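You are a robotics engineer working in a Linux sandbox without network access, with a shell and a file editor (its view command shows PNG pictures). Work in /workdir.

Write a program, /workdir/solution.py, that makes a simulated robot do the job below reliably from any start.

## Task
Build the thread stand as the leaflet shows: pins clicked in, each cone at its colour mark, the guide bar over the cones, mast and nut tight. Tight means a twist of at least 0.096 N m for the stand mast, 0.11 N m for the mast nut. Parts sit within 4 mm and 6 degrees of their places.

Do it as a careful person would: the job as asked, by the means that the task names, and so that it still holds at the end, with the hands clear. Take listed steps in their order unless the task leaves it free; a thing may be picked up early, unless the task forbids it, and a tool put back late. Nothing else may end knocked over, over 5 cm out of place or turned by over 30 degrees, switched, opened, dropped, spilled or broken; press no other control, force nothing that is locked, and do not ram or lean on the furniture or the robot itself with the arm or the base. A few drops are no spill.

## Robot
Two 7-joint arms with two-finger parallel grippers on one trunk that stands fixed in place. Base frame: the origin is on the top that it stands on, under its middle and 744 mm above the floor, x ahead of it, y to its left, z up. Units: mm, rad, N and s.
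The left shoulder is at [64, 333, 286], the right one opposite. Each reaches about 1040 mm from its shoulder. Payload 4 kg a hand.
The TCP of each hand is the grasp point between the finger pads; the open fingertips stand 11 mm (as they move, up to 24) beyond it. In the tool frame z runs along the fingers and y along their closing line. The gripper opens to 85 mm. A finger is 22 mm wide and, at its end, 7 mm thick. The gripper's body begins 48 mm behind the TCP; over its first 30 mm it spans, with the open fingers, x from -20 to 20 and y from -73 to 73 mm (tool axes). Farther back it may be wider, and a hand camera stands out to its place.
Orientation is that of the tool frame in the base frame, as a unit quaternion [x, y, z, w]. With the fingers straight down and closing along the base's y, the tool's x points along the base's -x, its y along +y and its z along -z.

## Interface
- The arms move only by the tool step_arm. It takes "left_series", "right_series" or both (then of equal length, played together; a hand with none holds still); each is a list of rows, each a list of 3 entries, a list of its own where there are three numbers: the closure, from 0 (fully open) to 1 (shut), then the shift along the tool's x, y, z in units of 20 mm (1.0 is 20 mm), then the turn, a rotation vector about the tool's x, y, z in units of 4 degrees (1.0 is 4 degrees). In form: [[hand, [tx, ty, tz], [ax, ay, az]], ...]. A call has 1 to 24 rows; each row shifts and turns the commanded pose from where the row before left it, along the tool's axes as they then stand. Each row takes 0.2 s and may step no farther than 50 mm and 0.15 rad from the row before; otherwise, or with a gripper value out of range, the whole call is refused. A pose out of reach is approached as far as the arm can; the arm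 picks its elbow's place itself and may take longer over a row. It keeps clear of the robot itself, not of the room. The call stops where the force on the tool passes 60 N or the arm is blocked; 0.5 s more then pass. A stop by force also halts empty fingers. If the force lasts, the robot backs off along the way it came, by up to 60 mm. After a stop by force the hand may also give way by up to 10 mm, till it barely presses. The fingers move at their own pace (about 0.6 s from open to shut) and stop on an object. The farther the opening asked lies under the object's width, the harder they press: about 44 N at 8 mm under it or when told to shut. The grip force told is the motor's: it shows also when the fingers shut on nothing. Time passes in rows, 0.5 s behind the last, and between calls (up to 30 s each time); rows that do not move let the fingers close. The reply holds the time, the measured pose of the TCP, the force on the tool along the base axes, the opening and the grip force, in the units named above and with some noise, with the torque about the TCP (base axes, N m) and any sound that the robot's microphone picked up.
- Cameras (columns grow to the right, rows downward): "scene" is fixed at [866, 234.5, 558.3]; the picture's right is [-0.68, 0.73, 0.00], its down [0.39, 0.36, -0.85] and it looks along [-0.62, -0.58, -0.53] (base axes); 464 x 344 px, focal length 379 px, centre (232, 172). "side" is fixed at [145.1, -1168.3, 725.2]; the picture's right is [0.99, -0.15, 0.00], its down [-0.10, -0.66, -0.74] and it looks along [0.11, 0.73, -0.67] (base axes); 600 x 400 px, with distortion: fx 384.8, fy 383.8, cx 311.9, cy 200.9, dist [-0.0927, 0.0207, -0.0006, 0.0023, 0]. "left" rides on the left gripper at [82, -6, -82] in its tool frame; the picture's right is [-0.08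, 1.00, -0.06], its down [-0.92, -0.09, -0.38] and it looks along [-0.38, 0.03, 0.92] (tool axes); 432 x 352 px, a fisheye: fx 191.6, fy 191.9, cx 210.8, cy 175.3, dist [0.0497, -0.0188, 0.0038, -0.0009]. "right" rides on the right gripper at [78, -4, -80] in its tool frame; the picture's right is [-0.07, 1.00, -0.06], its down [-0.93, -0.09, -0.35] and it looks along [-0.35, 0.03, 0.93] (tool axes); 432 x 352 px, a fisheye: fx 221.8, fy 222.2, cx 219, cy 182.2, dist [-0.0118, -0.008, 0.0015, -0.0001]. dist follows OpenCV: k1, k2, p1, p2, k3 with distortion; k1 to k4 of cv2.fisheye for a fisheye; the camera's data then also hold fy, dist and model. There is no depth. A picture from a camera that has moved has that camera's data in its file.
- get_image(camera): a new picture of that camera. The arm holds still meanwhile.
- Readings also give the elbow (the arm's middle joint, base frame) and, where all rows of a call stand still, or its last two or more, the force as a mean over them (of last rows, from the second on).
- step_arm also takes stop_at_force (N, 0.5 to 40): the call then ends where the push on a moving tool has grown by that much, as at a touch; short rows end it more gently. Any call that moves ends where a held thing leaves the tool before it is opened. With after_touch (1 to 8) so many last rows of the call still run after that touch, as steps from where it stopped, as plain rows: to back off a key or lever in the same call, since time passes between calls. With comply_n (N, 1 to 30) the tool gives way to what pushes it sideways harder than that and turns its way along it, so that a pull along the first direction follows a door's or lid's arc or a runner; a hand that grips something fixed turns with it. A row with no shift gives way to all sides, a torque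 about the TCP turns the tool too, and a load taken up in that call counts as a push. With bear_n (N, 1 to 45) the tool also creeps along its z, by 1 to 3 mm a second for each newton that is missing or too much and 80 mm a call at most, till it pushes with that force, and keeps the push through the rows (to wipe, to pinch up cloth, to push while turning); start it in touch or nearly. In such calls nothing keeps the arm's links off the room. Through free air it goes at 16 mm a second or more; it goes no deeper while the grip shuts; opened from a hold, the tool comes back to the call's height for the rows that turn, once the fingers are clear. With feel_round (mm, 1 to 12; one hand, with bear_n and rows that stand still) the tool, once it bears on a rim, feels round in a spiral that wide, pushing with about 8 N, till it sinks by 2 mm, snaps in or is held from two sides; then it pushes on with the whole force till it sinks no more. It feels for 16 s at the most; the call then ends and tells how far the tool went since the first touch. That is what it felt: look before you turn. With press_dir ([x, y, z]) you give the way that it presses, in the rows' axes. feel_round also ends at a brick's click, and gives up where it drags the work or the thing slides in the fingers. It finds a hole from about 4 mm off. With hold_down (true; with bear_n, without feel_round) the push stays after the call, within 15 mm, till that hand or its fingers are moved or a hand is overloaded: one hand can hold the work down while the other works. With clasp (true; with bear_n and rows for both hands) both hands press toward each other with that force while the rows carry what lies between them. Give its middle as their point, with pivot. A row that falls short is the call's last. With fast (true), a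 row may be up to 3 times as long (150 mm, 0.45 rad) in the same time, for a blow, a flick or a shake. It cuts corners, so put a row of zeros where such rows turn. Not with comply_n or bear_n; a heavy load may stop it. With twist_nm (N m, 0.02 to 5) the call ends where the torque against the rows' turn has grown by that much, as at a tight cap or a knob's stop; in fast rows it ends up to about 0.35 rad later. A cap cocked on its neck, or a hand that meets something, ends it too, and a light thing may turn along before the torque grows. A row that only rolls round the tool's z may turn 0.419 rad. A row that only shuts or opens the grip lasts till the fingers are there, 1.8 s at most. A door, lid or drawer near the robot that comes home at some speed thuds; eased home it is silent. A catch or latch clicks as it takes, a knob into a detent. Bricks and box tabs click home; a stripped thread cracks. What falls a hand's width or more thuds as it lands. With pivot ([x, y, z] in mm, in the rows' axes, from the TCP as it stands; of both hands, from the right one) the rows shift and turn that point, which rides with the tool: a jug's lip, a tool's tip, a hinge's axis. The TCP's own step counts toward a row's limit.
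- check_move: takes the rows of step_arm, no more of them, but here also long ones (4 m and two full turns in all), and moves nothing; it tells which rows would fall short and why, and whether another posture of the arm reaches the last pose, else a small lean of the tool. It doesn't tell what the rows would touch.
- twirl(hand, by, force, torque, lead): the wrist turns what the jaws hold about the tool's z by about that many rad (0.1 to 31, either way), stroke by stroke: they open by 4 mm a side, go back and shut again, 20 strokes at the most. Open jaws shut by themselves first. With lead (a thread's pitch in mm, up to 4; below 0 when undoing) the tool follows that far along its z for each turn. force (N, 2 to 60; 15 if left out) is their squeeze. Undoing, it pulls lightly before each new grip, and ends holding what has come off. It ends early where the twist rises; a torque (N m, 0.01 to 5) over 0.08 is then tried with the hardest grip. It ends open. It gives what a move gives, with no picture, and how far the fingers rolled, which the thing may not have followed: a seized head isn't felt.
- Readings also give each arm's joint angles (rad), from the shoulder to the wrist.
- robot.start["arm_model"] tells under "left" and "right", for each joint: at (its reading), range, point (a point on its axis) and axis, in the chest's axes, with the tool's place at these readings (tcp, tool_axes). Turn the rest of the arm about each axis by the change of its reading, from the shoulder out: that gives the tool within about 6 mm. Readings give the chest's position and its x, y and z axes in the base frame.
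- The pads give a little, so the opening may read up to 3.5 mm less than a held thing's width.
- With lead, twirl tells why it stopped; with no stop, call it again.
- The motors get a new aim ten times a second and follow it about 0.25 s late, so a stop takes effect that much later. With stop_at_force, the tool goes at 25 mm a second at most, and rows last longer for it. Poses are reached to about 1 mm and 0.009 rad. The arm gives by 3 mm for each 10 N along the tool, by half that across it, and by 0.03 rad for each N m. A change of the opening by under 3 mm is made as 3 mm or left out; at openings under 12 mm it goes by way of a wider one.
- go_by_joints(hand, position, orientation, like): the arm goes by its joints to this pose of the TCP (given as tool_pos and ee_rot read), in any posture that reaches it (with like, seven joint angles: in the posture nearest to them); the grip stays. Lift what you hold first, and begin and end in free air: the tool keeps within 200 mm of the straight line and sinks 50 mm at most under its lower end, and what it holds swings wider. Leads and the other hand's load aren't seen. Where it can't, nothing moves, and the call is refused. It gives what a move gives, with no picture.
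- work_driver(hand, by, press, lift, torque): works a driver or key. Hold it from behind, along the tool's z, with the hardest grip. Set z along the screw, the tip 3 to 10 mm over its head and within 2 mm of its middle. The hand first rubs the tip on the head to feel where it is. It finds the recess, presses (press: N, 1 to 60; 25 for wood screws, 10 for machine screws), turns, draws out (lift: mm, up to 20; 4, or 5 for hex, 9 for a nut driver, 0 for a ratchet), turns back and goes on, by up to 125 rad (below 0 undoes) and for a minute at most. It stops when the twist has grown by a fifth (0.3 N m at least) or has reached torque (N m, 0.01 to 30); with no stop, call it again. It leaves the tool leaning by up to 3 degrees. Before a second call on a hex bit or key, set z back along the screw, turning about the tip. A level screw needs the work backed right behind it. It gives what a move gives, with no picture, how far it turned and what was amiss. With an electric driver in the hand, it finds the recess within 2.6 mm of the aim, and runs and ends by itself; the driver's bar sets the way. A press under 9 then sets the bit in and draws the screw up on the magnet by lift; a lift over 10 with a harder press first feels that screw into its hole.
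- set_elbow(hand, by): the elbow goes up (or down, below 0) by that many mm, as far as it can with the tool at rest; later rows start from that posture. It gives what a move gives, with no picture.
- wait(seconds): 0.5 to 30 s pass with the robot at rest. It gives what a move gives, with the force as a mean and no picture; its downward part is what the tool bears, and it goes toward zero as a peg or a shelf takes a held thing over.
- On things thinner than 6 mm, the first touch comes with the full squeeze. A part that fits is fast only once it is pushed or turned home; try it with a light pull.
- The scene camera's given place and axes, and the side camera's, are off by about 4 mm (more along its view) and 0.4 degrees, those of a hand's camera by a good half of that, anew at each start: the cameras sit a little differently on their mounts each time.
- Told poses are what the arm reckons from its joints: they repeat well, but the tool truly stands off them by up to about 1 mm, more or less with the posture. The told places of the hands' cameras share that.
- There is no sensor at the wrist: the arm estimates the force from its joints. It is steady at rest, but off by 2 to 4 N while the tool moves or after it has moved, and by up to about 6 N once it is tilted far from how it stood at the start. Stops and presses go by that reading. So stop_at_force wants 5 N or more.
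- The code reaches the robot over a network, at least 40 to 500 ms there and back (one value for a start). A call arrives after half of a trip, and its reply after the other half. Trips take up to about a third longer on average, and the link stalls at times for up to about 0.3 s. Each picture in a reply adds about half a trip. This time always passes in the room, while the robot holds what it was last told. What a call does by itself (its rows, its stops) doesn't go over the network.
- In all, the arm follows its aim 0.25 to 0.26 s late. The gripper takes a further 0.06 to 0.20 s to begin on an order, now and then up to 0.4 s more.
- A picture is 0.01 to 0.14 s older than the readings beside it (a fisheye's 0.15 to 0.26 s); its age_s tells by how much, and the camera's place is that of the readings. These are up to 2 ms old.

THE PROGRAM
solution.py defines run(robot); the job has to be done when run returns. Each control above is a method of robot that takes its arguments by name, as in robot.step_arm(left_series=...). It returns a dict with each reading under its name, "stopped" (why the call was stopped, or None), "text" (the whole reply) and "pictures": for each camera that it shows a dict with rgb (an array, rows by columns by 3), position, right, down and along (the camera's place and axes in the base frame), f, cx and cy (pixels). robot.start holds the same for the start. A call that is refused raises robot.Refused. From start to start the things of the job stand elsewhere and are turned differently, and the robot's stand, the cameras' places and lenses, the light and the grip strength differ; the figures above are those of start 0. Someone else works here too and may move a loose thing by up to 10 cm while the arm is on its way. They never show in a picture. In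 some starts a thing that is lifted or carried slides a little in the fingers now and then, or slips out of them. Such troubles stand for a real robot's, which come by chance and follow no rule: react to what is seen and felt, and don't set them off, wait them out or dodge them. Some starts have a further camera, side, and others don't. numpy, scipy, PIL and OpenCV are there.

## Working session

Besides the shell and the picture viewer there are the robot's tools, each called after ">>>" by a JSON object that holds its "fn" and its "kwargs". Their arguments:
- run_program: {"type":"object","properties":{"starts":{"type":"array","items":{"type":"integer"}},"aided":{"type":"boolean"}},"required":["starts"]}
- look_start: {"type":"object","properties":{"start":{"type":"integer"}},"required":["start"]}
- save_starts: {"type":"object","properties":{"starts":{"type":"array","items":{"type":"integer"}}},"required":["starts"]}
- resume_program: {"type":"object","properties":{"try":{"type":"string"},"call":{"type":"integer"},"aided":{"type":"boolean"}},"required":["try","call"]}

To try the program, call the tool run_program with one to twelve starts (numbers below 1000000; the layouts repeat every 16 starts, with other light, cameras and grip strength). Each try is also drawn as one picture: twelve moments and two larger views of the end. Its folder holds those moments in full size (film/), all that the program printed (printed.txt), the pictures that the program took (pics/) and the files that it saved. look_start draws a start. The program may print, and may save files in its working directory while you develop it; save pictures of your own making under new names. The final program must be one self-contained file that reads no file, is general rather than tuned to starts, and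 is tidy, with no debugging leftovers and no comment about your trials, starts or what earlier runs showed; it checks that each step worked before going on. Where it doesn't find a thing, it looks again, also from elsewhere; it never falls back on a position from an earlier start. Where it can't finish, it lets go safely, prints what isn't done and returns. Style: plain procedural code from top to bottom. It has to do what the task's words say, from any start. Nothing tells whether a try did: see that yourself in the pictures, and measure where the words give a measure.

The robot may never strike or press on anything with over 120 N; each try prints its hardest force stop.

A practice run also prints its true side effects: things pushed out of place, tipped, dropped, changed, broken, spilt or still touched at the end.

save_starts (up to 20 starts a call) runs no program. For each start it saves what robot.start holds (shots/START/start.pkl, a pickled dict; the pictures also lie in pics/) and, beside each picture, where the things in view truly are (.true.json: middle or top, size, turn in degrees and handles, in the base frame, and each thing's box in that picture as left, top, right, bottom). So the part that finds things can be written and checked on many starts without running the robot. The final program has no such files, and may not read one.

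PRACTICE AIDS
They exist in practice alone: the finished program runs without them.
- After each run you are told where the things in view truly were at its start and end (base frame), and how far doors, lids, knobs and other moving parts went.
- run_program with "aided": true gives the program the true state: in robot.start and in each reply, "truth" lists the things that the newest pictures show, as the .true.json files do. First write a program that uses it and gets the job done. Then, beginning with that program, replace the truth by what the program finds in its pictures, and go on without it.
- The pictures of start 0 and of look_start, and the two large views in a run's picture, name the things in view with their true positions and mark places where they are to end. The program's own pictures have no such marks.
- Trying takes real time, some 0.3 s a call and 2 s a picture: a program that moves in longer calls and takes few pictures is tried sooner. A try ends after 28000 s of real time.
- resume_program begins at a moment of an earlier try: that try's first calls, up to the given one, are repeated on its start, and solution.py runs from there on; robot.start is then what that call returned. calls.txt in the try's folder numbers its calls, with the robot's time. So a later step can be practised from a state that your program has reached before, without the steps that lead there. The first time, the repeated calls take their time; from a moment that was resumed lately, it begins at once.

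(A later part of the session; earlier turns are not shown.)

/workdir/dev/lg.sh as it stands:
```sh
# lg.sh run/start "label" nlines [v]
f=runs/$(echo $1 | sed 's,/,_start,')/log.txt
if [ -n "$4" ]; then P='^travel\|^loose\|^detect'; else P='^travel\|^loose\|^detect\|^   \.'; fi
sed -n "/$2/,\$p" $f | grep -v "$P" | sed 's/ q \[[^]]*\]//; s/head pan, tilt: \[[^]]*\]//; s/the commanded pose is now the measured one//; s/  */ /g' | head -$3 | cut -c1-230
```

```bash
cd /workdir; sh dev/lg.sh 015/25 "^depth" 42 v | cut -c1-170; for s in 19 20 24; do echo == $s; sh dev/lg.sh 015/$s FAULT 400 | grep -v "view\|wall" | head -9 | sed 's/array//g'| cut -c1-260; done
```

```text
depth 10.35 over home [-0.46 -0.41 5.59]
 . 151.3 r [303.6, -619.1, 187.9] F [-3.1, -0.8, 1.5] g 14.8 33.0
 . 152.4 r [304.2, -618.8, 187.9] F [-1.3, 0.1, 0.6] g 28.9 0.1
 . 153.4 r [305.4, -618.0, 249.1] F [0.6, -0.1, 0.1] g 28.9 0.1
 . 154.2 r [305.0, -618.0, 249.4] F [0.2, 0.5, -0.1] g 28.9 0.0
 view 17
stand 0.73 [0.09 0.08 0. ] -0.01
placed 0.5 [-0.04 0.19 3.76] [-0.03 -0.09 0. ] high 0.5 3.76
 . 157.7 r [303.9, -618.9, 243.4] F [0.1, 0.2, 1.0] g 28.9 0.1
 . 161.1 r [303.8, -619.2, 237.9] F [-0.2, 0.7, -0.5] g 28.9 0.0
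 . 161.8 r [303.8, -619.1, 237.8] F [-0.2, 0.7, -0.5] g 28.9 0.0
 . 164.5 r [303.6, -619.5, 185.2] F [-0.4, 1.3, -1.3] g 28.9 0.0
 . 176.4 r [303.1, -619.7, 184.4] F [-0.2, -0.4, -0.3] g 22.9 0.1 fingers rolled: 5.201 strokes: 2
 . 177.4 r [303.1, -619.7, 184.4] F [-0.1, -0.4, -0.3] g 28.9 0.0
 . 179.2 r [301.1, -619.1, 184.0] F [-0.4, 0.1, 0.1] g 28.9 0.0
 . 192.6 r [303.5, -619.2, 185.0] F [-0.7, 0.4, -0.3] g 28.3 0.0
 . 194.9 r [303.5, -619.2, 185.1] F [-0.7, -0.2, -1.1] g 0.0 31.9 fingers rolled: 0.0 strokes: 0 stopped: the jaws are shut, and hold nothing
 . 195.9 r [303.5, -619.2, 185.1] F [-0.7, -0.2, -1.1] g 28.9 0.0
 . 196.7 r [303.7, -620.2, 185.3] F [-1.0, 0.8, -0.3] g 28.9 0.1
 . 199.1 r [303.6, -619.8, 185.2] F [-1.0, 0.5, -0.6] g 0.0 32.5 fingers rolled: 0.0 strokes: 0 stopped: the jaws are shut, and hold nothing
 . 200.4 r [303.6, -619.8, 185.1] F [-1.0, 0.6, -0.6] g 28.9 0.1
 . 201.2 r [303.7, -619.8, 185.1] F [-0.4, 0.7, -0.4] g 28.9 0.0
 . 203.6 r [303.7, -619.8, 185.1] F [-0.6, 0.6, -0.1] g 0.0 32.3 fingers rolled: 0.0 strokes: 0 stopped: the jaws are shut, and hold nothing
 . 204.8 r [303.7, -619.8, 185.1] F [-0.5, 0.6, -0.1] g 28.9 0.0
 . 205.5 r [303.7, -619.7, 185.0] F [-0.5, 0.8, -1.0] g 28.9 0.0
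 . 207.9 r [303.5, -619.5, 185.0] F [-0.6, 0.7, -0.5] g 0.0 32.3 fingers rolled: 0.0 strokes: 0 stopped: the jaws are shut, and hold nothing
 . 208.9 r [303.5, -619.5, 185.0] F [-0.6, 0.7, -0.4] g 28.9 0.0
 . 209.7 r [303.5, -619.5, 185.0] F [-0.6, 0.7, -0.5] g 28.9 0.1
 . 212.0 r [303.6, -619.5, 186.1] F [-0.4, 1.0, -0.2] g 0.0 32.7 fingers rolled: 0.0 strokes: 0 stopped: the jaws are shut, and hold nothing
 . 213.2 r [303.6, -619.5, 186.1] F [-0.4, 1.0, -0.2] g 28.9 0.1
 . 214.0 r [303.5, -619.5, 184.8] F [-0.9, 0.9, -0.8] g 28.9 0.1
 . 216.4 r [303.5, -619.4, 184.7] F [-0.8, 1.0, -0.8] g 0.0 31.2 fingers rolled: 0.0 strokes: 0 stopped: the jaws are shut, and hold nothing
 . 217.5 r [303.5, -619.4, 184.7] F [-0.9, 0.9, -0.7] g 28.9 0.0
 . 218.3 r [303.5, -619.4, 184.7] F [-0.5, 0.7, -0.5] g 28.9 0.0
 . 220.7 r [303.5, -619.4, 184.6] F [-0.5, 0.7, -0.5] g 0.0 31.9 fingers rolled: 0.0 strokes: 0 stopped: the jaws are shut, and hold nothing
 . 221.7 r [303.5, -619.4, 184.6] F [-0.5, 0.7, -0.5] g 28.9 0.1
 . 222.5 r [303.6, -620.0, 185.9] F [-0.1, 1.5, -0.3] g 28.9 0.0
 . 224.8 r [303.6, -619.9, 185.8] F [-0.1, 1.5, -0.3] g 0.0 32.4 fingers rolled: 0.0 strokes: 0 stopped: the jaws are shut, and hold nothing
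 . 226.0 r [303.6, -619.9, 185.8] F [-0.1, 1.5, -0.3] g 28.9 0.1
 . 226.8 r [303.7, -619.9, 184.8] F [0.1, 1.4, 0.5] g 28.9 0.0
 . 229.2 r [303.6, -619.9, 184.7] F [0.2, 1.4, 0.6] g 0.0 32.3 fingers rolled: 0.0 strokes: 0 stopped: the jaws are shut, and hold nothing
 . 230.3 r [303.6, -619.9, 184.7] F [0.2, 1.4, 0.6] g 28.9 0.0
== 19
FAULT (0, 'carry')
SETBACK the mast is not in the fingers
===== mast 0.0 1
search mast [ 232.07 -296.4 58.31] [(0.44, ([ 116., -311., -2.]), 90), (0.32, ([ 129., -307., 9.]), 90), (0.31, ([ 124., -305., 0.]), 89), (0.31, ([ 136., -328., 1.]), 89), (0.31, ([ 118., -294., 2.]), 90)
SETBACK no grip suits the mast
===== mast 0.0 2
SETBACK no grip suits the mast
===== mast 0.0 3
SETBACK no grip suits the mast
== 20
FAULT (1, 'carry')
SETBACK the pin is not in the fingers
===== pin -52.0 1
search pin [175.26 -29.6 76.58] [(0.29, ([ 148., -131., 20.]), 1), (0.29, ([345., 102., 29.]), 88), (0.24, ([346., 92., 29.]), 88), (0.24, ([ 248., -142., 12.]), 90), (0.22, ([ 149., -133., 7.]), 1)]
examined 0.24 [(0.1, ([ 146.9 , -131.02, 21.07]), ([0.03, 0.01, 1. ])), (0.24, ([ 149.8 , -128. , 117.85]), ([-0.03, -0.04, -1. ]))] 9.3
examined 0.16 [(0.16, ([342.71, 97.2 , 30.55]), ([-0.1 , 0.99, -0.04])), (0.1, ([329.35, 193.38, 38.39]), ([ 0.14, -0.99, -0.07]))] 2.54
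search pin [273.19 -4.8 6.4 ] [(0.28, ([123., 159., 24.]), 89), (0.26, ([146., 162., 24.]), 90), (0.21, ([161., 169., 21.]), 2), (0.19, ([147., -7., 5.]), 3), (0.16, ([ 184., -197., 19.]), 0)]
examined 0.15 [(0.18, ([114.29, 161.68, 23.11]), ([-0.99, -0.1 , -0.02])), (0.21, ([ 50.41, 150.77, 33.11]), ([0.99, 0.09, 0.09]))] 8.46
examined 0.08 [(0.09, ([166.34, 161.57, 28.39]), ([-0.12, 0.14, 0.98])), (0.15, ([156.27, 173.58, 107.88]), ([ 0.1 , -0.12, -0.99]))] -0.01
== 24
FAULT (2, 'carry')
SETBACK the pin is not in the fingers
===== pin 52.0 1
search pin [196.64 113.76 237.91] [(0.54, ([183., 92., 25.]), 0), (0.36, ([183., 91., 8.]), 2), (0.33, ([21., 26., 4.]), 91), (0.33, ([326., 206., 13.]), 90), (0.31, ([307., 203., 13.]), 89)]
examined 0.27 [(0.32, ([182.4 , 91.68, 24.23]), ([0., 0., 1.])), (0.42, ([182.26, 91.91, 110.76]), ([ 0., -0., -1.]))] -3.48
plan pin 7.63 lean -16.0 tilt 0.15 True [-10.82 49.84 -8.83]
hover pin 0.56 [-0.05 -0.08 0. ]
gap 11.3 11.77 32.2
stand 0.8 [-0.46 -0.21 0. ] -0.0
```

```bash
cd /workdir && for s in 31 29; do echo == $s; sh dev/lg.sh 015/$s "FAULT.*carry" 400 | grep "^search\|^exam\|^plan\|^hover\|SETB\|^floor\|^gap\|no view" | head -12 | sed 's/array//g'| cut -c1-230; done; for s in 19 20 24 29 31; do grep -B3 "^examined" runs/015_start$s/log.txt | grep view | tr '\n' ' '; echo; done
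```

```text
== 31
SETBACK the pin is not in the fingers
search pin [ 155.29 -798.69 51.43] [(0.33, ([ 150., -830., 24.]), 88), (0.3, ([ 167., -918., 20.]), 90), (0.26, ([ 152., -858., 2.]), 87), (0.25, ([ 140., -862., -1.]), 89), (0.24, ([ 151., -843., 7.]), 91
examined 0.31 [(0.25, ([ 149.62, -827.42, 34.97]), ([ 0.02, -0.97, -0.23])), (0.31, ([ 157.75, -922.58, 26.69]), ([-0.1 , 0.99, 0.04]))] 6.84
plan pin 34.29 lean 72.0 tilt 87.69 True [ -5.42 -121.59 -8.56]
hover pin 0.14 [-0.13 1.24 0. ]
SETBACK the pin is not where it was
search pin [ 157.75 -922.58 26.69] [(0.33, ([ 164., -919., 19.]), 92), (0.32, ([ 157., -835., 6.]), 93), (0.28, ([ 146., -833., 21.]), 90), (0.25, ([ 144., -844., 5.]), 92), (0.23, ([ 143., -845., 0.]), 89
examined 0.24 [(0.24, ([ 164.42, -917.79, 8.12]), ([-0.24, 0.96, 0.17])), (0.21, ([ 143.79, -836.47, 16.88]), ([ 0.24, -0.97, -0.06]))] -11.65
examined 0.09 [(0.09, ([ 288.04, -825.58, 15.78]), ([0.08, 0.02, 1. ])), (0.06, ([ 288.5 , -826.07, 106.34]), ([-0.08, 0.01, -1. ]))] 0.76
search pin [ 182.52 -720.9 1.3 ] [(0.31, ([ 132., -829., -1.]), 89), (0.28, ([ 134., -826., 6.]), 91), (0.25, ([ 167., -918., 20.]), 90), (0.24, ([ 173., -948., 0.]), 88), (0.23, ([ 175., -947., 5.]), 91)]
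examined 0.21 [(0.21, ([ 132.9 , -836.57, 2.15]), ([ 0.34, -0.93, -0.1 ])), (0.21, ([ 158.56, -915.22, 1.39]), ([-0.3 , 0.95, -0.06]))] -23.57
examined 0.22 [(0.22, ([ 169.32, -941.85, -4.47]), ([-0.25, 0.97, 0.07])), (0.19, ([ 142.89, -852.27, 4.62]), ([ 0.29, -0.96, 0.05]))] -24.3
== 29
SETBACK the pin is not in the fingers
search pin [ 132.8 -493.53 90.44] [(0.35, ([ 112., -387., 18.]), 93), (0.33, ([ -38., -608., -6.]), 2), (0.32, ([ 169., -513., 7.]), 5), (0.32, ([ -31., -605., 15.]), 3), (0.32, ([ 105., -382., 5.]), 92)]
plan pin 2.42 lean -8.0 tilt 0.11 True [ -7.81 -121.5 -8.56]
hover pin 0.43 [ 0.16 -0.01 0. ]
gap 11.2 11.41 41.6
SETBACK the arm was stopped on its way
SETBACK the arm was stopped on its way
SETBACK the arm was stopped on its way
SETBACK the arm was stopped on its way
SETBACK no grip suits the pin
SETBACK no grip suits the pin
SETBACK no grip suits the pin

  view 25   view 28   view 34   view 37 
  view 29 

  view 35   view 42   view 45   view 51   view 54   view 60   view 67   view 74 
```

View /workdir/runs/015_start25/film.png

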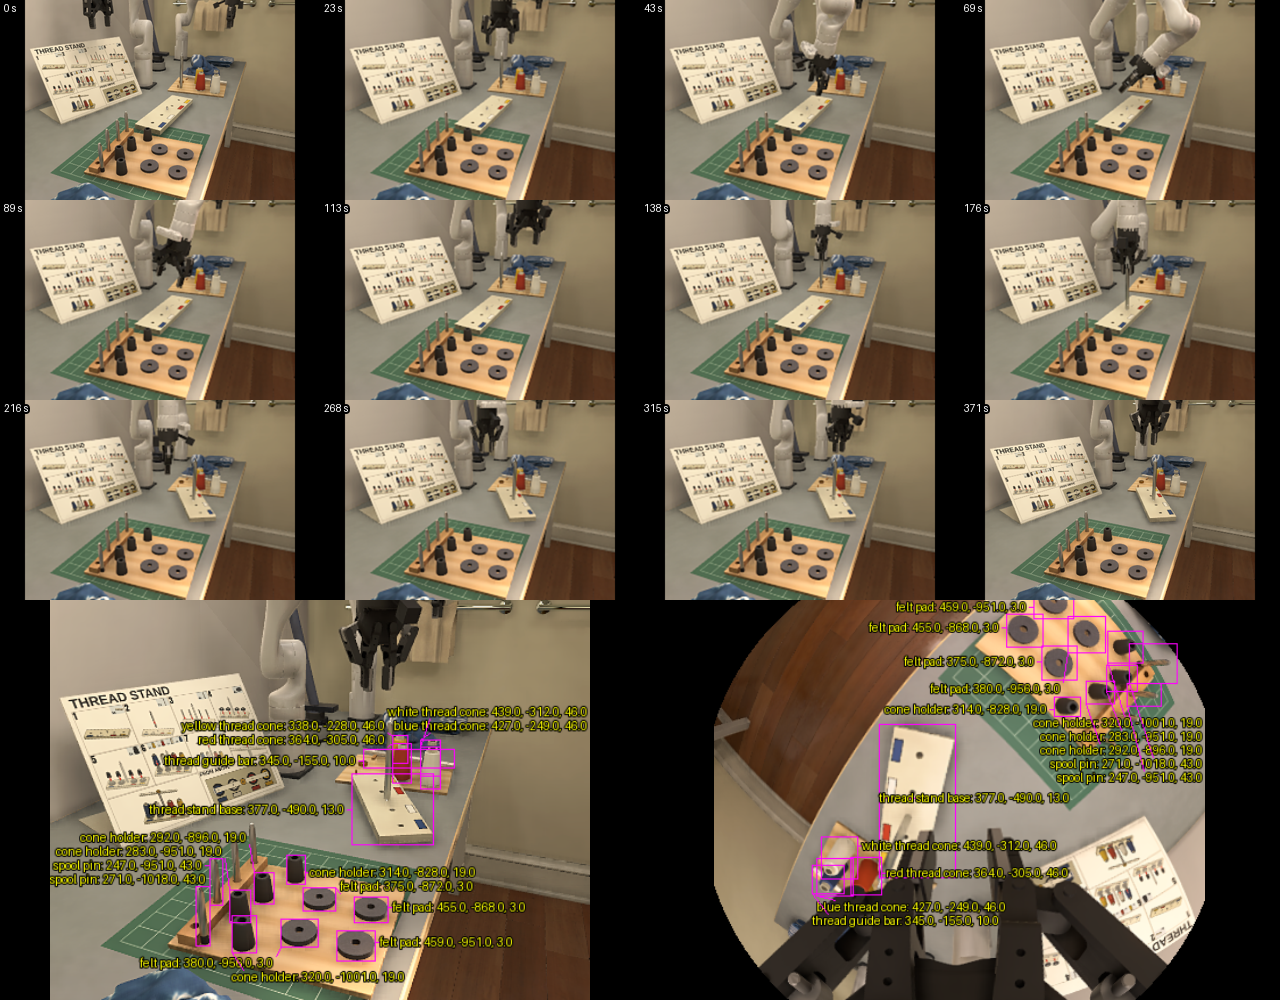

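```bash
cd /workdir && grep -A3 -B1 "rolled: 5.2" runs/015_start25/log.txt | cut -c1-150; for s in 20 24 29 31; do grep -h "rolled" runs/015_start$s/log.txt | sed 's/head pan, tilt: \[[^]]*\]//; s/  */ /g; s/F \[[^]]*\]//; s/stopped: the twist at the wrist//' | cut -c1-150 | tail -3; done; sh dev/lg.sh 015/29 "gap 11.2 11.41 41.6" 12 v | cut -c1-200;  sh dev/lg.sh 015/24 "^placed" 400 v | grep -B10 -m1 "^pressed" | cut -c1-100; grep -h "^pressed" runs/015*/log.txt
```

```text
   . 164.5 r [303.6, -619.5, 185.2] F [-0.4, 1.3, -1.3] g 28.9 0.0 q [-0.9  0.3 -0.   1.9  0.   0.9  1.3]
   . 176.4 r [303.1, -619.7, 184.4] F [-0.2, -0.4, -0.3] g 22.9 0.1 q [ 0.1  0.7  1.5  1.9 -0.8  1.2 -3.1] fingers rolled: 5.201 strokes: 2
   . 177.4 r [303.1, -619.7, 184.4] F [-0.1, -0.4, -0.3] g 28.9 0.0 q [ 0.1  0.7  1.5  1.9 -0.8  1.2 -3.1]
   . 179.2 r [301.1, -619.1, 184.0] F [-0.4, 0.1, 0.1] g 28.9 0.0 q [-0.1  1.4  2.2  2.  -1.1  2.  -3.1]
   . 192.6 r [303.5, -619.2, 185.0] F [-0.7, 0.4, -0.3] g 28.3 0.0 q [-0.9  0.3  0.   1.9 -0.   0.9  1.3]
 . 270.9 l [198.2, 308.9, 192.7]  g 22.8 0.0 q [ 0.4 -0.3 0.2 2.5 0.1 0.9 0.7] fingers rolled: 5.201 strokes: 3
 . 298.6 l [198.0, 308.7, 193.4]  g 22.8 0.1 q [ 0.4 -0.3 0.2 2.5 0.1 0.9 0.6] fingers rolled: 5.201 strokes: 3
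 . 332.9 l [198.3, 309.1, 193.3]  g 22.8 0.0 q [ 0. -0.3 -0.1 2.5 -0. 0.9 -1. ] fingers rolled: 4.136 strokes: 4  rose to the torque asked for
 . 272.8 l [213.6, 307.7, 202.7]  g 24.5 0.0 q [ 0.3 -0.2 0.1 2.4 0. 1. 0.7] fingers rolled: 5.201 strokes: 3
 . 300.9 l [214.1, 307.1, 202.0]  g 24.5 0.1 q [ 0.4 -0.2 0.2 2.4 0.1 1. 0.7] fingers rolled: 5.201 strokes: 3
 . 319.5 l [214.0, 307.1, 203.1]  g 24.5 0.0 q [-0.1 -0.2 -0.2 2.4 -0.1 1. -1.3] fingers rolled: 0.733 strokes: 2  rose to the torque asked for
 . 237.2 r [182.9, -395.8, 191.7]  g 24.0 0.1 q [-0.7 -0.3 -0.1 2.5 -0. 0.9 -0.7] fingers rolled: 5.201 strokes: 3
 . 265.3 r [182.6, -395.3, 190.8]  g 22.8 0.0 q [-0.7 -0.3 -0.1 2.5 -0. 0.9 -0.7] fingers rolled: 5.201 strokes: 3
 . 300.5 r [182.3, -395.6, 191.0]  g 24.0 0.0 q [-0.5 -0.3 0. 2.5 0. 0.9 0.4] fingers rolled: 4.538 strokes: 4  rose to the torque asked for
 . 243.7 r [168.5, -394.5, 190.7]  g 22.8 0.1 q [-0.8 -0.3 -0.2 2.5 -0.1 0.9 -0.6] fingers rolled: 5.201 strokes: 3
 . 272.0 r [168.4, -394.4, 190.9]  g 24.0 0.0 q [-0.7 -0.3 -0.1 2.5 -0. 0.9 -0.6] fingers rolled: 5.201 strokes: 3
 . 306.7 r [168.8, -394.0, 190.9]  g 22.8 0.1 q [-0.4 -0.3 0.1 2.5 0. 0.9 0.9] fingers rolled: 4.119 strokes: 4  rose to the torque asked for
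gap 11.2 11.41 41.6
 . 452.9 r [191.1, -614.1, 111.3] F [0.3, -0.6, -0.3] g 11.2 41.9
 . 453.7 r [191.1, -614.0, 131.1] F [-0.9, 0.0, -1.0] g 11.2 42.0
 . 455.2 r [175.4, -517.3, 131.7] F [-0.8, -2.6, -0.1] g 11.2 41.2
 . 456.0 r [176.4, -518.9, 128.6] F [-0.8, -1.3, 15.1] g 11.2 42.2
 . 456.8 r [176.4, -518.9, 128.6] F [-0.8, -1.4, 15.3] g 11.2 41.7
 view 33
stand 0.73 [0.11 0.09 0. ] -0.11
held 0.45 [-0.27 0.08 0. ] free 0.48 [-1.17 -0.24 16.99] [ 0.04 -2.51 -3.44]
 . 458.0 r [179.4, -524.8, 126.2] F [-1.3, -1.0, 1.2] g 11.2 41.8 stops so far: 1, the hardest at 72 N stopped in row 1 (right hand): the force on the tool passed its limit at 72 N (the readings are f
SETBACK the arm was stopped on its way
 . 459.0 r [178.9, -524.7, 178.3] F [-0.9, 0.0, -0.2] g 11.2 41.6 stops so far: 1, the hardest at 72 N
 . 355.7 l [227.2, 255.9, 166.3] F [-0.3, -1.5, 0.4] g 0.0 27.1 
 . 356.6 l [226.9, 256.3, 146.5] F [0.1, -0.5, 1.2] g 0.0 27.1 
 . 357.7 l [226.8, 256.4, 134.9] F [-0.4, -0.6, 1.5] g 0.0 27.1 
 . 358.6 l [226.1, 255.8, 132.6] F [-0.2, 0.1, 1.6] g 0.0 27.3 
 . 359.5 l [227.1, 255.9, 130.3] F [-0.1, -1.3, 1.9] g 0.0 27.1 
 . 360.4 l [226.7, 256.4, 128.1] F [0.5, -0.8, 4.8] g 0.0 26.5 
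 . 361.3 l [227.3, 255.9, 127.2] F [0.6, -1.3, 7.6] g 0.0 26.9 
 . 362.1 l [227.1, 255.8, 125.9] F [0.4, -1.4, 12.1] g 0.0 26.8 
 . 363.0 l [227.1, 256.3, 122.3] F [0.8, -1.4, 10.7] g 0.0 27.4 heard: snap
 . 363.9 l [227.1, 255.3, 121.8] F [0.5, -0.8, 14.8] g 0.0 26.7 
pressed 4.0 [ 0.31 -0.91 -1.64] 1 13.3
pressed 4.0 [ 0.31 -0.91 -1.64] 1 13.3
pressed 12.0 [ 0.13  0.27 -1.39] 1 22.7
pressed 0.0 [ 0.13 -0.52 -1.6 ] 1 23.0
pressed 8.0 [ 0.73 -0.27 -1.38] 1 19.8
pressed 20.0 [ 0.42  0.14 -1.54] 1 28.3
pressed 0.0 [ 0.13 -0.52 -1.31] 1 24.8
pressed 12.0 [ 0.21 -0.15 -1.08] 1 23.2
pressed 20.0 [-0.17 -0.49 -1.29] 1 14.3
pressed 0.0 [ 0.42 -0.87 -1.37] 1 18.6
```

```bash
cd /workdir && wc -l src/*.py && cat src/0_head.py src/1_cam.py src/2_parts.py
```

```text
   42 src/0_head.py
  134 src/1_cam.py
  224 src/2_parts.py
  200 src/3_arm.py
  236 src/4_plan.py
  330 src/5_see.py
  246 src/6_job.py
   43 src/9_dev.py
 1455 total
"""Builds the thread stand: mast, pins, felt pads, cone holders, cones, guide bar and nut.

The arm next to the stand's base does the work. Its hand camera finds each part by the part's
edges, watches it in the fingers and checks it in its place. Lengths are in mm.
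"""
import cv2
import numpy as np
from scipy.optimize import linear_sum_assignment
from scipy.spatial.transform import Rotation

UP = np.array([0.0, 0.0, 1.0])
ZERO = [0.0, 0.0, 0.0]


class Setback(Exception):
    """A step did not work."""


def unit(v):
    v = np.asarray(v, float)
    return v / (np.linalg.norm(v, axis=-1, keepdims=True) + 1e-12)


def rotation(vector):
    return Rotation.from_rotvec(vector).as_matrix()


def rotation_vector(matrix):
    return Rotation.from_matrix(matrix).as_rotvec()


def at_height(point, z):
    return np.array([point[0], point[1], z], float)


def apart(a, b):
    """The horizontal distance of two points."""
    return float(np.hypot(a[0] - b[0], a[1] - b[1]))


def heading(direction):
    return np.degrees(np.arctan2(direction[1], direction[0]))


# ---------------------------------------------------------------- pictures

FINE = 2


def project(view, points):
    """The pixels of base-frame points in a picture."""
    local = (points - view["position"]) @ view["axes"]
    x, y, z = local[..., 0], local[..., 1], local[..., 2]
    k = view["dist"]
    radius = np.hypot(x, y) + 1e-9
    if view["model"] == "fisheye":
        t = np.arctan2(radius, z)
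        gain = t * (1 + t * t * (k[0] + t * t * (k[1] + t * t * (k[2] + t * t * k[3])))) / radius
    else:
        t = np.minimum(radius / np.maximum(z, 1e-3), 1.5)
        gain = t * (1 + t * t * (k[0] + t * t * k[1])) / radius
    return np.stack([x * gain, y * gain], -1) * view["focal"] + view["centre"]


def sample(image, pixels, zoom=1):
    """Image values between the pixels; zero outside."""
    flat = ((pixels + 0.5) * zoom - 0.5).astype(np.float32).reshape(-1, 2)
    grid = np.resize(flat, (len(flat) // 1024 + 1, 1024, 2))
    values = cv2.remap(image, grid, None, cv2.INTER_LINEAR).reshape(grid.size // 2, -1)
    return values[:len(flat)].reshape(pixels.shape[:-1] + image.shape[2:])


def remount(view, mount):
    """The view with its camera shifted and turned from the told pose, in the camera's axes."""
    position, axes = view["told"]
    return dict(view, position=position + axes @ mount[:3], axes=axes @ rotation(mount[3:] / 200))


def make_view(picture, mount, hand):
    """A picture with its edge maps; the hand (point groups) and the lens's dark rim are masked."""
    axes = Rotation.from_matrix(np.stack([picture[k] for k in ("right", "down", "along")], 1)).as_matrix()
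    rgb = np.asarray(picture["rgb"], np.float32)
    view = remount({"told": (np.array(picture["position"], float), axes), "rgb": rgb,
                    "focal": np.array([picture["f"], picture.get("fy", picture["f"])]),
                    "centre": np.array([picture["cx"], picture["cy"]]) - 0.5,
                    "dist": picture.get("dist", np.zeros(4)), "model": picture.get("model")}, mount)

    level = cv2.resize(np.sqrt(rgb + 10), None, fx=FINE, fy=FINE, interpolation=cv2.INTER_CUBIC)
    level = cv2.GaussianBlur(level, None, 0.6 * FINE)
    gx, gy = (cv2.Sobel(level, cv2.CV_32F, i, 1 - i, scale=FINE / 8) for i in (1, 0))
    xx, yy, xy = (gx * gx).mean(2), (gy * gy).mean(2), (gx * gy).mean(2)
    peak = cv2.dilate(xx + yy, cv2.getStructuringElement(cv2.MORPH_ELLIPSE, (7, 7)))
    peak = cv2.GaussianBlur(peak, None, 1.0) + 0.1 ** 2
    view["edges"] = np.dstack([(xx - yy) / peak, 2 * xy / peak, gx.mean(2), gy.mean(2)])
    view["slopes"] = np.dstack([xx, yy, xy])

    _, areas = cv2.connectedComponents((cv2.blur(rgb.max(2), (3, 3)) < 9).astype(np.uint8))
    corners = areas[[0, 0, -1, -1], [0, -1, 0, -1]]
    hidden = np.isin(areas, corners[corners > 0]).astype(np.uint8)
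    for points in hand:
        cv2.fillConvexPoly(hidden, cv2.convexHull(project(view, points).round().astype(np.int32)), 1)
    view["open"] = 1 - cv2.dilate(hidden, np.ones((7, 7))).astype(np.float32)
    return view


def edge_pixels(view, points, tangents):
    """Edge elements in a picture: their pixels and their normals, which point out of the part."""
    pixels = project(view, points)
    along = unit(project(view, points + 0.2 * tangents) - pixels)
    return pixels, np.stack([-along[..., 1], along[..., 0]], -1)


def edge_match(view, pixels, normals, shade):
    """How well the picture's edges lie along the elements, from -1 to 1."""
    found = sample(view["edges"], pixels, FINE)
    nx, ny = normals[..., 0], normals[..., 1]
    match = found[..., 0] * (nx * nx - ny * ny) + found[..., 1] * 2 * nx * ny
    wrong_way = shade * (found[..., 2] * nx + found[..., 3] * ny) > 0
    return np.where(wrong_way, np.minimum(match, 0), match)


def score(views, outline, origins, axes, least=0.5):
    """The mean edge match of an outline at many poses, with at least so many views' worth in sight."""
    total, seen = np.zeros(len(origins)), np.zeros(len(origins))
    for view in views:
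        in_sight = np.nonzero(unit(origins - view["position"]) @ view["axes"][:, 2] > 0.35)[0]
        for some in np.array_split(in_sight, len(in_sight) // 4000 + 1):
            points, tangents, shade, weight = outline(origins[some], axes[some], view["position"])
            pixels, normals = edge_pixels(view, points, tangents)
            weight = weight / (weight.sum(1, keepdims=True) + 1e-9) * sample(view["open"], pixels)
            total[some] += (weight * edge_match(view, pixels, normals, shade)).sum(1)
            seen[some] += weight.sum(1)
    return total / np.maximum(seen, least)


def edge_offsets(view, pixels, normals, shade, reach):
    """How far along its normal each element's edge lies in the picture, and how clear it is."""
    steps = np.arange(-reach, reach + 0.01, 0.5)
    along, normals = pixels[:, None] + normals[:, None] * steps[:, None], normals[:, None]
    nx, ny = normals[..., 0], normals[..., 1]
    slopes = sample(view["slopes"], along, FINE)
    slope = np.sqrt(np.abs(slopes[..., 0] * nx * nx + slopes[..., 1] * ny * ny + 2 * slopes[..., 2] * nx * ny))
    before, here, after = slope[:, :-2], slope[:, 1:-1], slope[:, 2:]
    clear = edge_match(view, along, normals, shade[:, None])[:, 1:-1] * ((here >= before) & (here > after))
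    best = np.arange(len(pixels)), np.argmax(clear * np.exp(-(steps[1:-1] / reach) ** 2), 1)
    between = (before - after)[best] / ((before - 2 * here + after)[best] - 1e-9)
    return steps[1:-1][best[1]] + 0.25 * np.clip(between, -1, 1), np.maximum(clear[best] - 0.15, 0)


def fit(scene, spread, reaches=(4, 3, 2, 2, 2)):
    """The parameters, about zero within spread, that lay scene(parameters) on the pictures' edges.

    scene gives a list of (view, outline, origin, axes).
    """
    def elements(values):
        return [(view, *(item[0] for item in outline(origin[None], axes[None], view["position"])))
                for view, outline, origin, axes in scene(values)]

    values, prior = np.zeros(len(spread)), 0.5 / np.square(spread)
    for reach in reaches:
        nudged = [elements(values + 0.05 * row) for row in np.eye(len(values))]
        slopes, offsets, weights = [], [], []
        for index, (view, points, tangents, shade, weight) in enumerate(elements(values)):
            pixels, normals = edge_pixels(view, points, tangents)
            offset, clear = edge_offsets(view, pixels, normals, shade, reach)
            slopes.append(np.stack([((project(*other[index][:2]) - pixels) * normals).sum(1) / 0.05
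                                    for other in nudged], 1))
            offsets.append(offset)
            weights.append(weight * clear * sample(view["open"], pixels))
        slopes, offsets, weights = np.vstack(slopes), np.concatenate(offsets), np.concatenate(weights)
        step = np.zeros(len(values))
        for width in (reach, reach / 2, reach / 3, reach / 3):
            weighed = slopes.T * weights / (1 + ((offsets - slopes @ step) / width) ** 2) ** 2
            step = np.linalg.solve(weighed @ slopes + np.diag(prior), weighed @ offsets - prior * values)
        values = values + step
    return values


# ---------------------------------------------------------------- the parts' outlines

SEATS = (-128.0, -52.0, 52.0, 128.0)
BASE_THICK, TRAY_THICK, BAR_THICK = 23.0, 9.0, 8.0
MARK_OUT = -42.3
LIGHT, DARK = 1, -1


def flat_outline(scale, z, rectangles, holes):
    """The outline of a flat face: rectangles (x, y, length, width, shade) and holes (x, radius)."""
    rows = []
    for x, y, length, width, shade in rectangles:
        corners = np.array([[-1, -1], [1, -1], [1, 1], [-1, 1], [-1, -1]]) * [length / 2, width / 2] + [x, y]
        for a, b in zip(corners, corners[1:]):
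            count = int(np.linalg.norm(b - a) / 30) + 3
            rows += [(*(a + (b - a) * (i + 1) / (count + 1)), z, *unit(b - a), 0, shade) for i in range(count)]
    for x, radius in holes:
        rows += [(x + radius * np.cos(a), radius * np.sin(a), z, -np.sin(a), np.cos(a), 0, DARK)
                 for a in np.arange(10) * np.pi / 5]
    rows = np.array(rows)

    def outline(origins, axes, eye):
        ones, turned = np.ones((len(origins), len(rows))), axes.transpose(0, 2, 1)
        return origins[:, None] + scale * rows[:, :3] @ turned, rows[:, 3:6] @ turned, ones * rows[:, 6], ones
    return outline


def base_outline(scale, holes=SEATS):
    marks = [(x, MARK_OUT, 44, 18, DARK) for x in SEATS]
    return flat_outline(scale, 0, [(0, 0, 340.8, 110.8, LIGHT)] + marks, [(x, 5.9) for x in holes])


def bar_outline(scale):
    return flat_outline(scale, BAR_THICK, [(0, 0, 287, 20.8, LIGHT)], [(0, 2.6)] + [(x, 2.2) for x in SEATS])


def upright(yaw):
    return rotation(np.multiply.outer(yaw, UP))


def grid_about(centre, reach, step):
    x, y = np.meshgrid(*[np.arange(-reach, reach + 1e-6, step)] * 2)
    return (centre + np.stack([x, y, 0 * x], -1))[np.hypot(x, y) <= reach]


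def strongest(origins, scores, spacing, count):
    """Indices of the best scores that lie apart."""
    chosen, scores = [], scores.copy()
    while len(chosen) < count and scores.max() > 0:
        chosen.append(int(np.argmax(scores)))
        scores[np.linalg.norm(origins - origins[chosen[-1]], axis=1) < spacing] = 0
    return chosen


def ground_edges(views, ground):
    """The mean directions of the edges over a grid of points: with their sense, then without it."""
    total, seen = 0, 0
    for view in views:
        pixels = project(view, ground)
        grey = cv2.GaussianBlur(np.sqrt(sample(view["rgb"].min(2), pixels) + 10), None, 1.0)
        slopes = np.array([cv2.Sobel(grey, cv2.CV_32F, i, 1 - i, scale=1 / 8) for i in (1, 0)])
        x, y = slopes / (np.hypot(*slopes) + 0.15)
        total = total + sample(view["open"], pixels) * np.array([x, y, x * x - y * y, 2 * x * y])
        seen = seen + sample(view["open"], pixels)
    return total / np.maximum(seen, 1.5, dtype=np.float32)


def flat_candidates(views, outline, axes, centre, reach, count, before=()):
    """Likely level poses (origin, yaw) of an outline at the height of centre, unless seen there before."""
    step, half = 2.5, 82
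    line = np.arange(-reach - step * half, reach + step * half, step)
    ground = centre + np.stack([*np.meshgrid(line, line), np.zeros((len(line),) * 2)], -1)
    fields = ground_edges(views, ground) - ground_edges(before, ground)
    best, best_yaw = np.zeros(ground.shape[:2]), np.zeros(ground.shape[:2])
    for yaw in np.radians(np.arange(0, 360, 2.0)):
        points, tangents, shade, weight = (item[0] for item in outline(np.zeros((1, 3)), upright([yaw]) @ axes, 1e4 * UP))
        column, row = (np.round(points[:, :2] / step).astype(int) + half).T
        x, y, plain, response = -tangents[:, 1], tangents[:, 0], shade == 0, 0
        for field, wanted in zip(fields, (shade * x, shade * y, plain * (x * x - y * y), plain * 2 * x * y)):
            if wanted.any():
                kernel = np.zeros((2 * half + 1,) * 2, np.float32)
                np.add.at(kernel, (row, column), wanted * weight)
                response = response + cv2.filter2D(field, -1, kernel, borderType=cv2.BORDER_CONSTANT)
        best_yaw[response > best] = yaw
        best = np.maximum(best, response)
    best[np.linalg.norm(ground - centre, axis=-1) > reach] = 0
    ground = ground.reshape(-1, 3)
    return [(ground[i], best_yaw.flat[i]) for i in strongest(ground, best.ravel(), 12, count)]


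# Sections of the round parts from foot to top: (radius, height, weight of the circle there, its
# shade, weight of the side that follows). The last circle of a hollow part is its bore.
SECTIONS = {
    "mast": [(7.9, 0, 0.5, 0, 4), (8, 180, 1.5, 0, 0), (2.6, 180, 0, 0, 1), (2.3, 200, 0.5, 0, 0)],
    "pin": [(5.5, 0, 0.3, DARK, 0.3), (5.5, 14, 0, 0, 0), (6, 14, 0, 0, 3), (5.7, 84, 0, 0, 0.5),
            (3.1, 95, 2, LIGHT, 0)],
    "pad": [(26.8, 0, 2, DARK, 0), (26.8, 8.7, 3, 0, 0), (6.3, 8.7, 1, 0, 0)],
    "holder": [(16, 0, 2, DARK, 2), (11.7, 42, 1.5, 0, 0), (5.6, 42, 1.5, DARK, 0)],
    "cone": [(26.3, 6, 1.5, 0, 3), (19.3, 89.5, 1.5, 0, 0), (12, 89.5, 0, 0, 0.3), (12, 100, 1, 0, 0),
             (7.9, 100, 2, DARK, 0)],
    "nut": [(14.3, 0, 2, 0, 0.5), (13.9, 10.6, 3, 0, 0), (2.5, 10.6, 1.5, DARK, 0)],
}


def round_outline(kind, scale):
    """The outline of a round part as seen from an eye: its visible circles and its two sides."""
    section = np.array(SECTIONS[kind], float) * [scale, scale, 1, 1, 1]
    ends = np.vstack([[0, section[0, 1]], section[:, :2], [0, section[-1, 1]]])
    faces = unit(np.diff(ends, axis=0))[:, ::-1] * [1, -1]
    circles, sides = [], []
    for i, (radius, z, weight, shade, side_weight) in enumerate(section):
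        count = 2 * int(4 + radius / 3) if weight else 0
        circles += [(radius, z, (k + 0.5) * 2 * np.pi / count, weight / count, shade, *faces[i], *faces[i + 1])
                    for k in range(count)]
        dr, dz = ends[i + 2] - ends[i + 1]
        count = int(1.5 + dz / 14) if side_weight else 0
        sides += [(radius + dr * (k + 0.5) / count, z + dz * (k + 0.5) / count, sign, side_weight / count / 2,
                   shade, dr / dz) for k in range(count) for sign in (-1, 1)]
    circles, sides = np.array(circles).T, np.array(sides).reshape(-1, 6).T

    def outline(origins, axes, eye):
        up = axes[:, None, :, 2]
        high = ((eye - origins[:, None]) * up).sum(-1)
        toward = eye - origins[:, None] - high[..., None] * up
        far, toward = np.linalg.norm(toward, axis=-1) + 1e-6, unit(toward)
        across = np.cross(up, toward)

        def outward(angle):
            return np.cos(angle)[..., None] * toward + np.sin(angle)[..., None] * across

        radius, z, angle, weight, shade, *normals = circles
        facing = [(far * np.cos(angle) - radius) * nr + (high - z) * nz > 0 for nr, nz in (normals[:2], normals[2:])]
        first = (radius[:, None] * outward(angle) + z[:, None] * up + origins[:, None],
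                 outward(angle + np.pi / 2) * np.sign(high - z)[..., None],
                 shade * (high - z > 0.5 * far), weight * (facing[0] | facing[1]) * 8)
        radius, z, sign, weight, shade, slope = sides
        cosine = (radius + slope * (high - z)) / far
        rim = outward(sign * np.arccos(np.clip(cosine, -1, 1)))
        second = (radius[:, None] * rim + z[:, None] * up + origins[:, None],
                  (slope[:, None] * rim + up) * sign[:, None], shade + 0 * far, weight * (np.abs(cosine) < 0.8) * 8)
        return [np.concatenate(pair, 1) for pair in zip(first, second)]
    return outline


def new_part(kind, scale, origin, axes):
    """A part at a pose. Its spine is a row of discs (x, y, z, radius) that fill it out."""
    if kind == "bar":
        outline, spine = bar_outline(scale), [(x, 0, z, 11) for x in np.linspace(-134, 134, 19) for z in (0, BAR_THICK)]
    else:
        radii, heights = np.array(SECTIONS[kind])[:, :2].T
        levels = np.arange(0, heights[-1], 18)
        outline = round_outline(kind, scale)
        spine = [(0, 0, z, r) for z, r in sorted([*zip(levels, np.interp(levels, heights, radii)), *zip(heights, radii)])]
    return {"kind": kind, "origin": origin, "axes": axes, "outline": outline, "spine": scale * np.array(spine)}


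def part_points(part):
    angles = np.arange(12) * np.pi / 6
    ring = np.stack([np.cos(angles), np.sin(angles), 0 * angles], 1)
    points = part["spine"][:, None, :3] + part["spine"][:, None, 3:] * ring
    return points.reshape(-1, 3) @ part["axes"].T + part["origin"]


def part_middle(part):
    return part["origin"] + part["axes"][:, 2] * part["spine"][-1, 2] / 2


def part_bottom(part):
    return part_points(part)[:, 2].min()


def part_top(part):
    return part_points(part)[:, 2].max()


def part_tilt(part):
    """A part's angle to the vertical, in degrees."""
    return np.degrees(np.arccos(np.clip(part["axes"][2, 2], -1, 1)))


def part_posts(part):
    """Upright posts (x, y, radius, top) that hold a part."""
    x, y, z = (part["spine"][:, :3] @ part["axes"].T + part["origin"]).T
    radii = part["spine"][:, 3]
    return np.stack([x, y, radii, z + radii * np.hypot(*part["axes"][:2, 2])], 1)


def without(view, parts):
    """The view with some parts masked."""
    mask = view["open"].copy()
    for part in parts:
        rings = project(view, part_points(part)).round().astype(np.int32).reshape(-1, 12, 2)
        for first in range(len(rings)):
            hull = cv2.convexHull(rings[first:first + 4].reshape(-1, 2))
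            cv2.fillConvexPoly(mask, hull, 0)
            cv2.polylines(mask, [hull], True, 0, 3)
    return dict(view, open=mask)


def freedoms(shifts, turns=ZERO, axes=np.eye(3)):
    """Ways in which a part may be off: so many mm along the axes and degrees about them."""
    rows = np.kron(np.eye(2), axes.T) * np.r_[shifts, np.radians(turns)][:, None]
    return rows[rows.any(1)]


def refine(views, part, ways, reaches=(4, 3, 2, 2), least=0.5):
    """The part as it fits the views, with its score."""
    def pose(values):
        twist = values @ ways
        return part["origin"] + twist[:3], rotation(twist[3:]) @ part["axes"]

    origin, axes = pose(fit(lambda values: [(view, part["outline"], *pose(values)) for view in views],
                            np.ones(len(ways)), reaches))
    return dict(part, origin=origin, axes=axes, score=score(views, part["outline"], origin[None], axes[None], least)[0])


def likeliest(views, part, origins, axes, count, least):
    """The part at the best of many poses."""
    origins, axes = np.broadcast_arrays(origins[..., None], axes)
    origins, axes = origins[..., 0].reshape(-1, 3), axes.reshape(-1, 3, 3)
    scores = score(views, part["outline"], origins, axes, least) + 1
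    return [dict(part, origin=origins[i], axes=axes[i]) for i in strongest(origins, scores, 12, count)]
```

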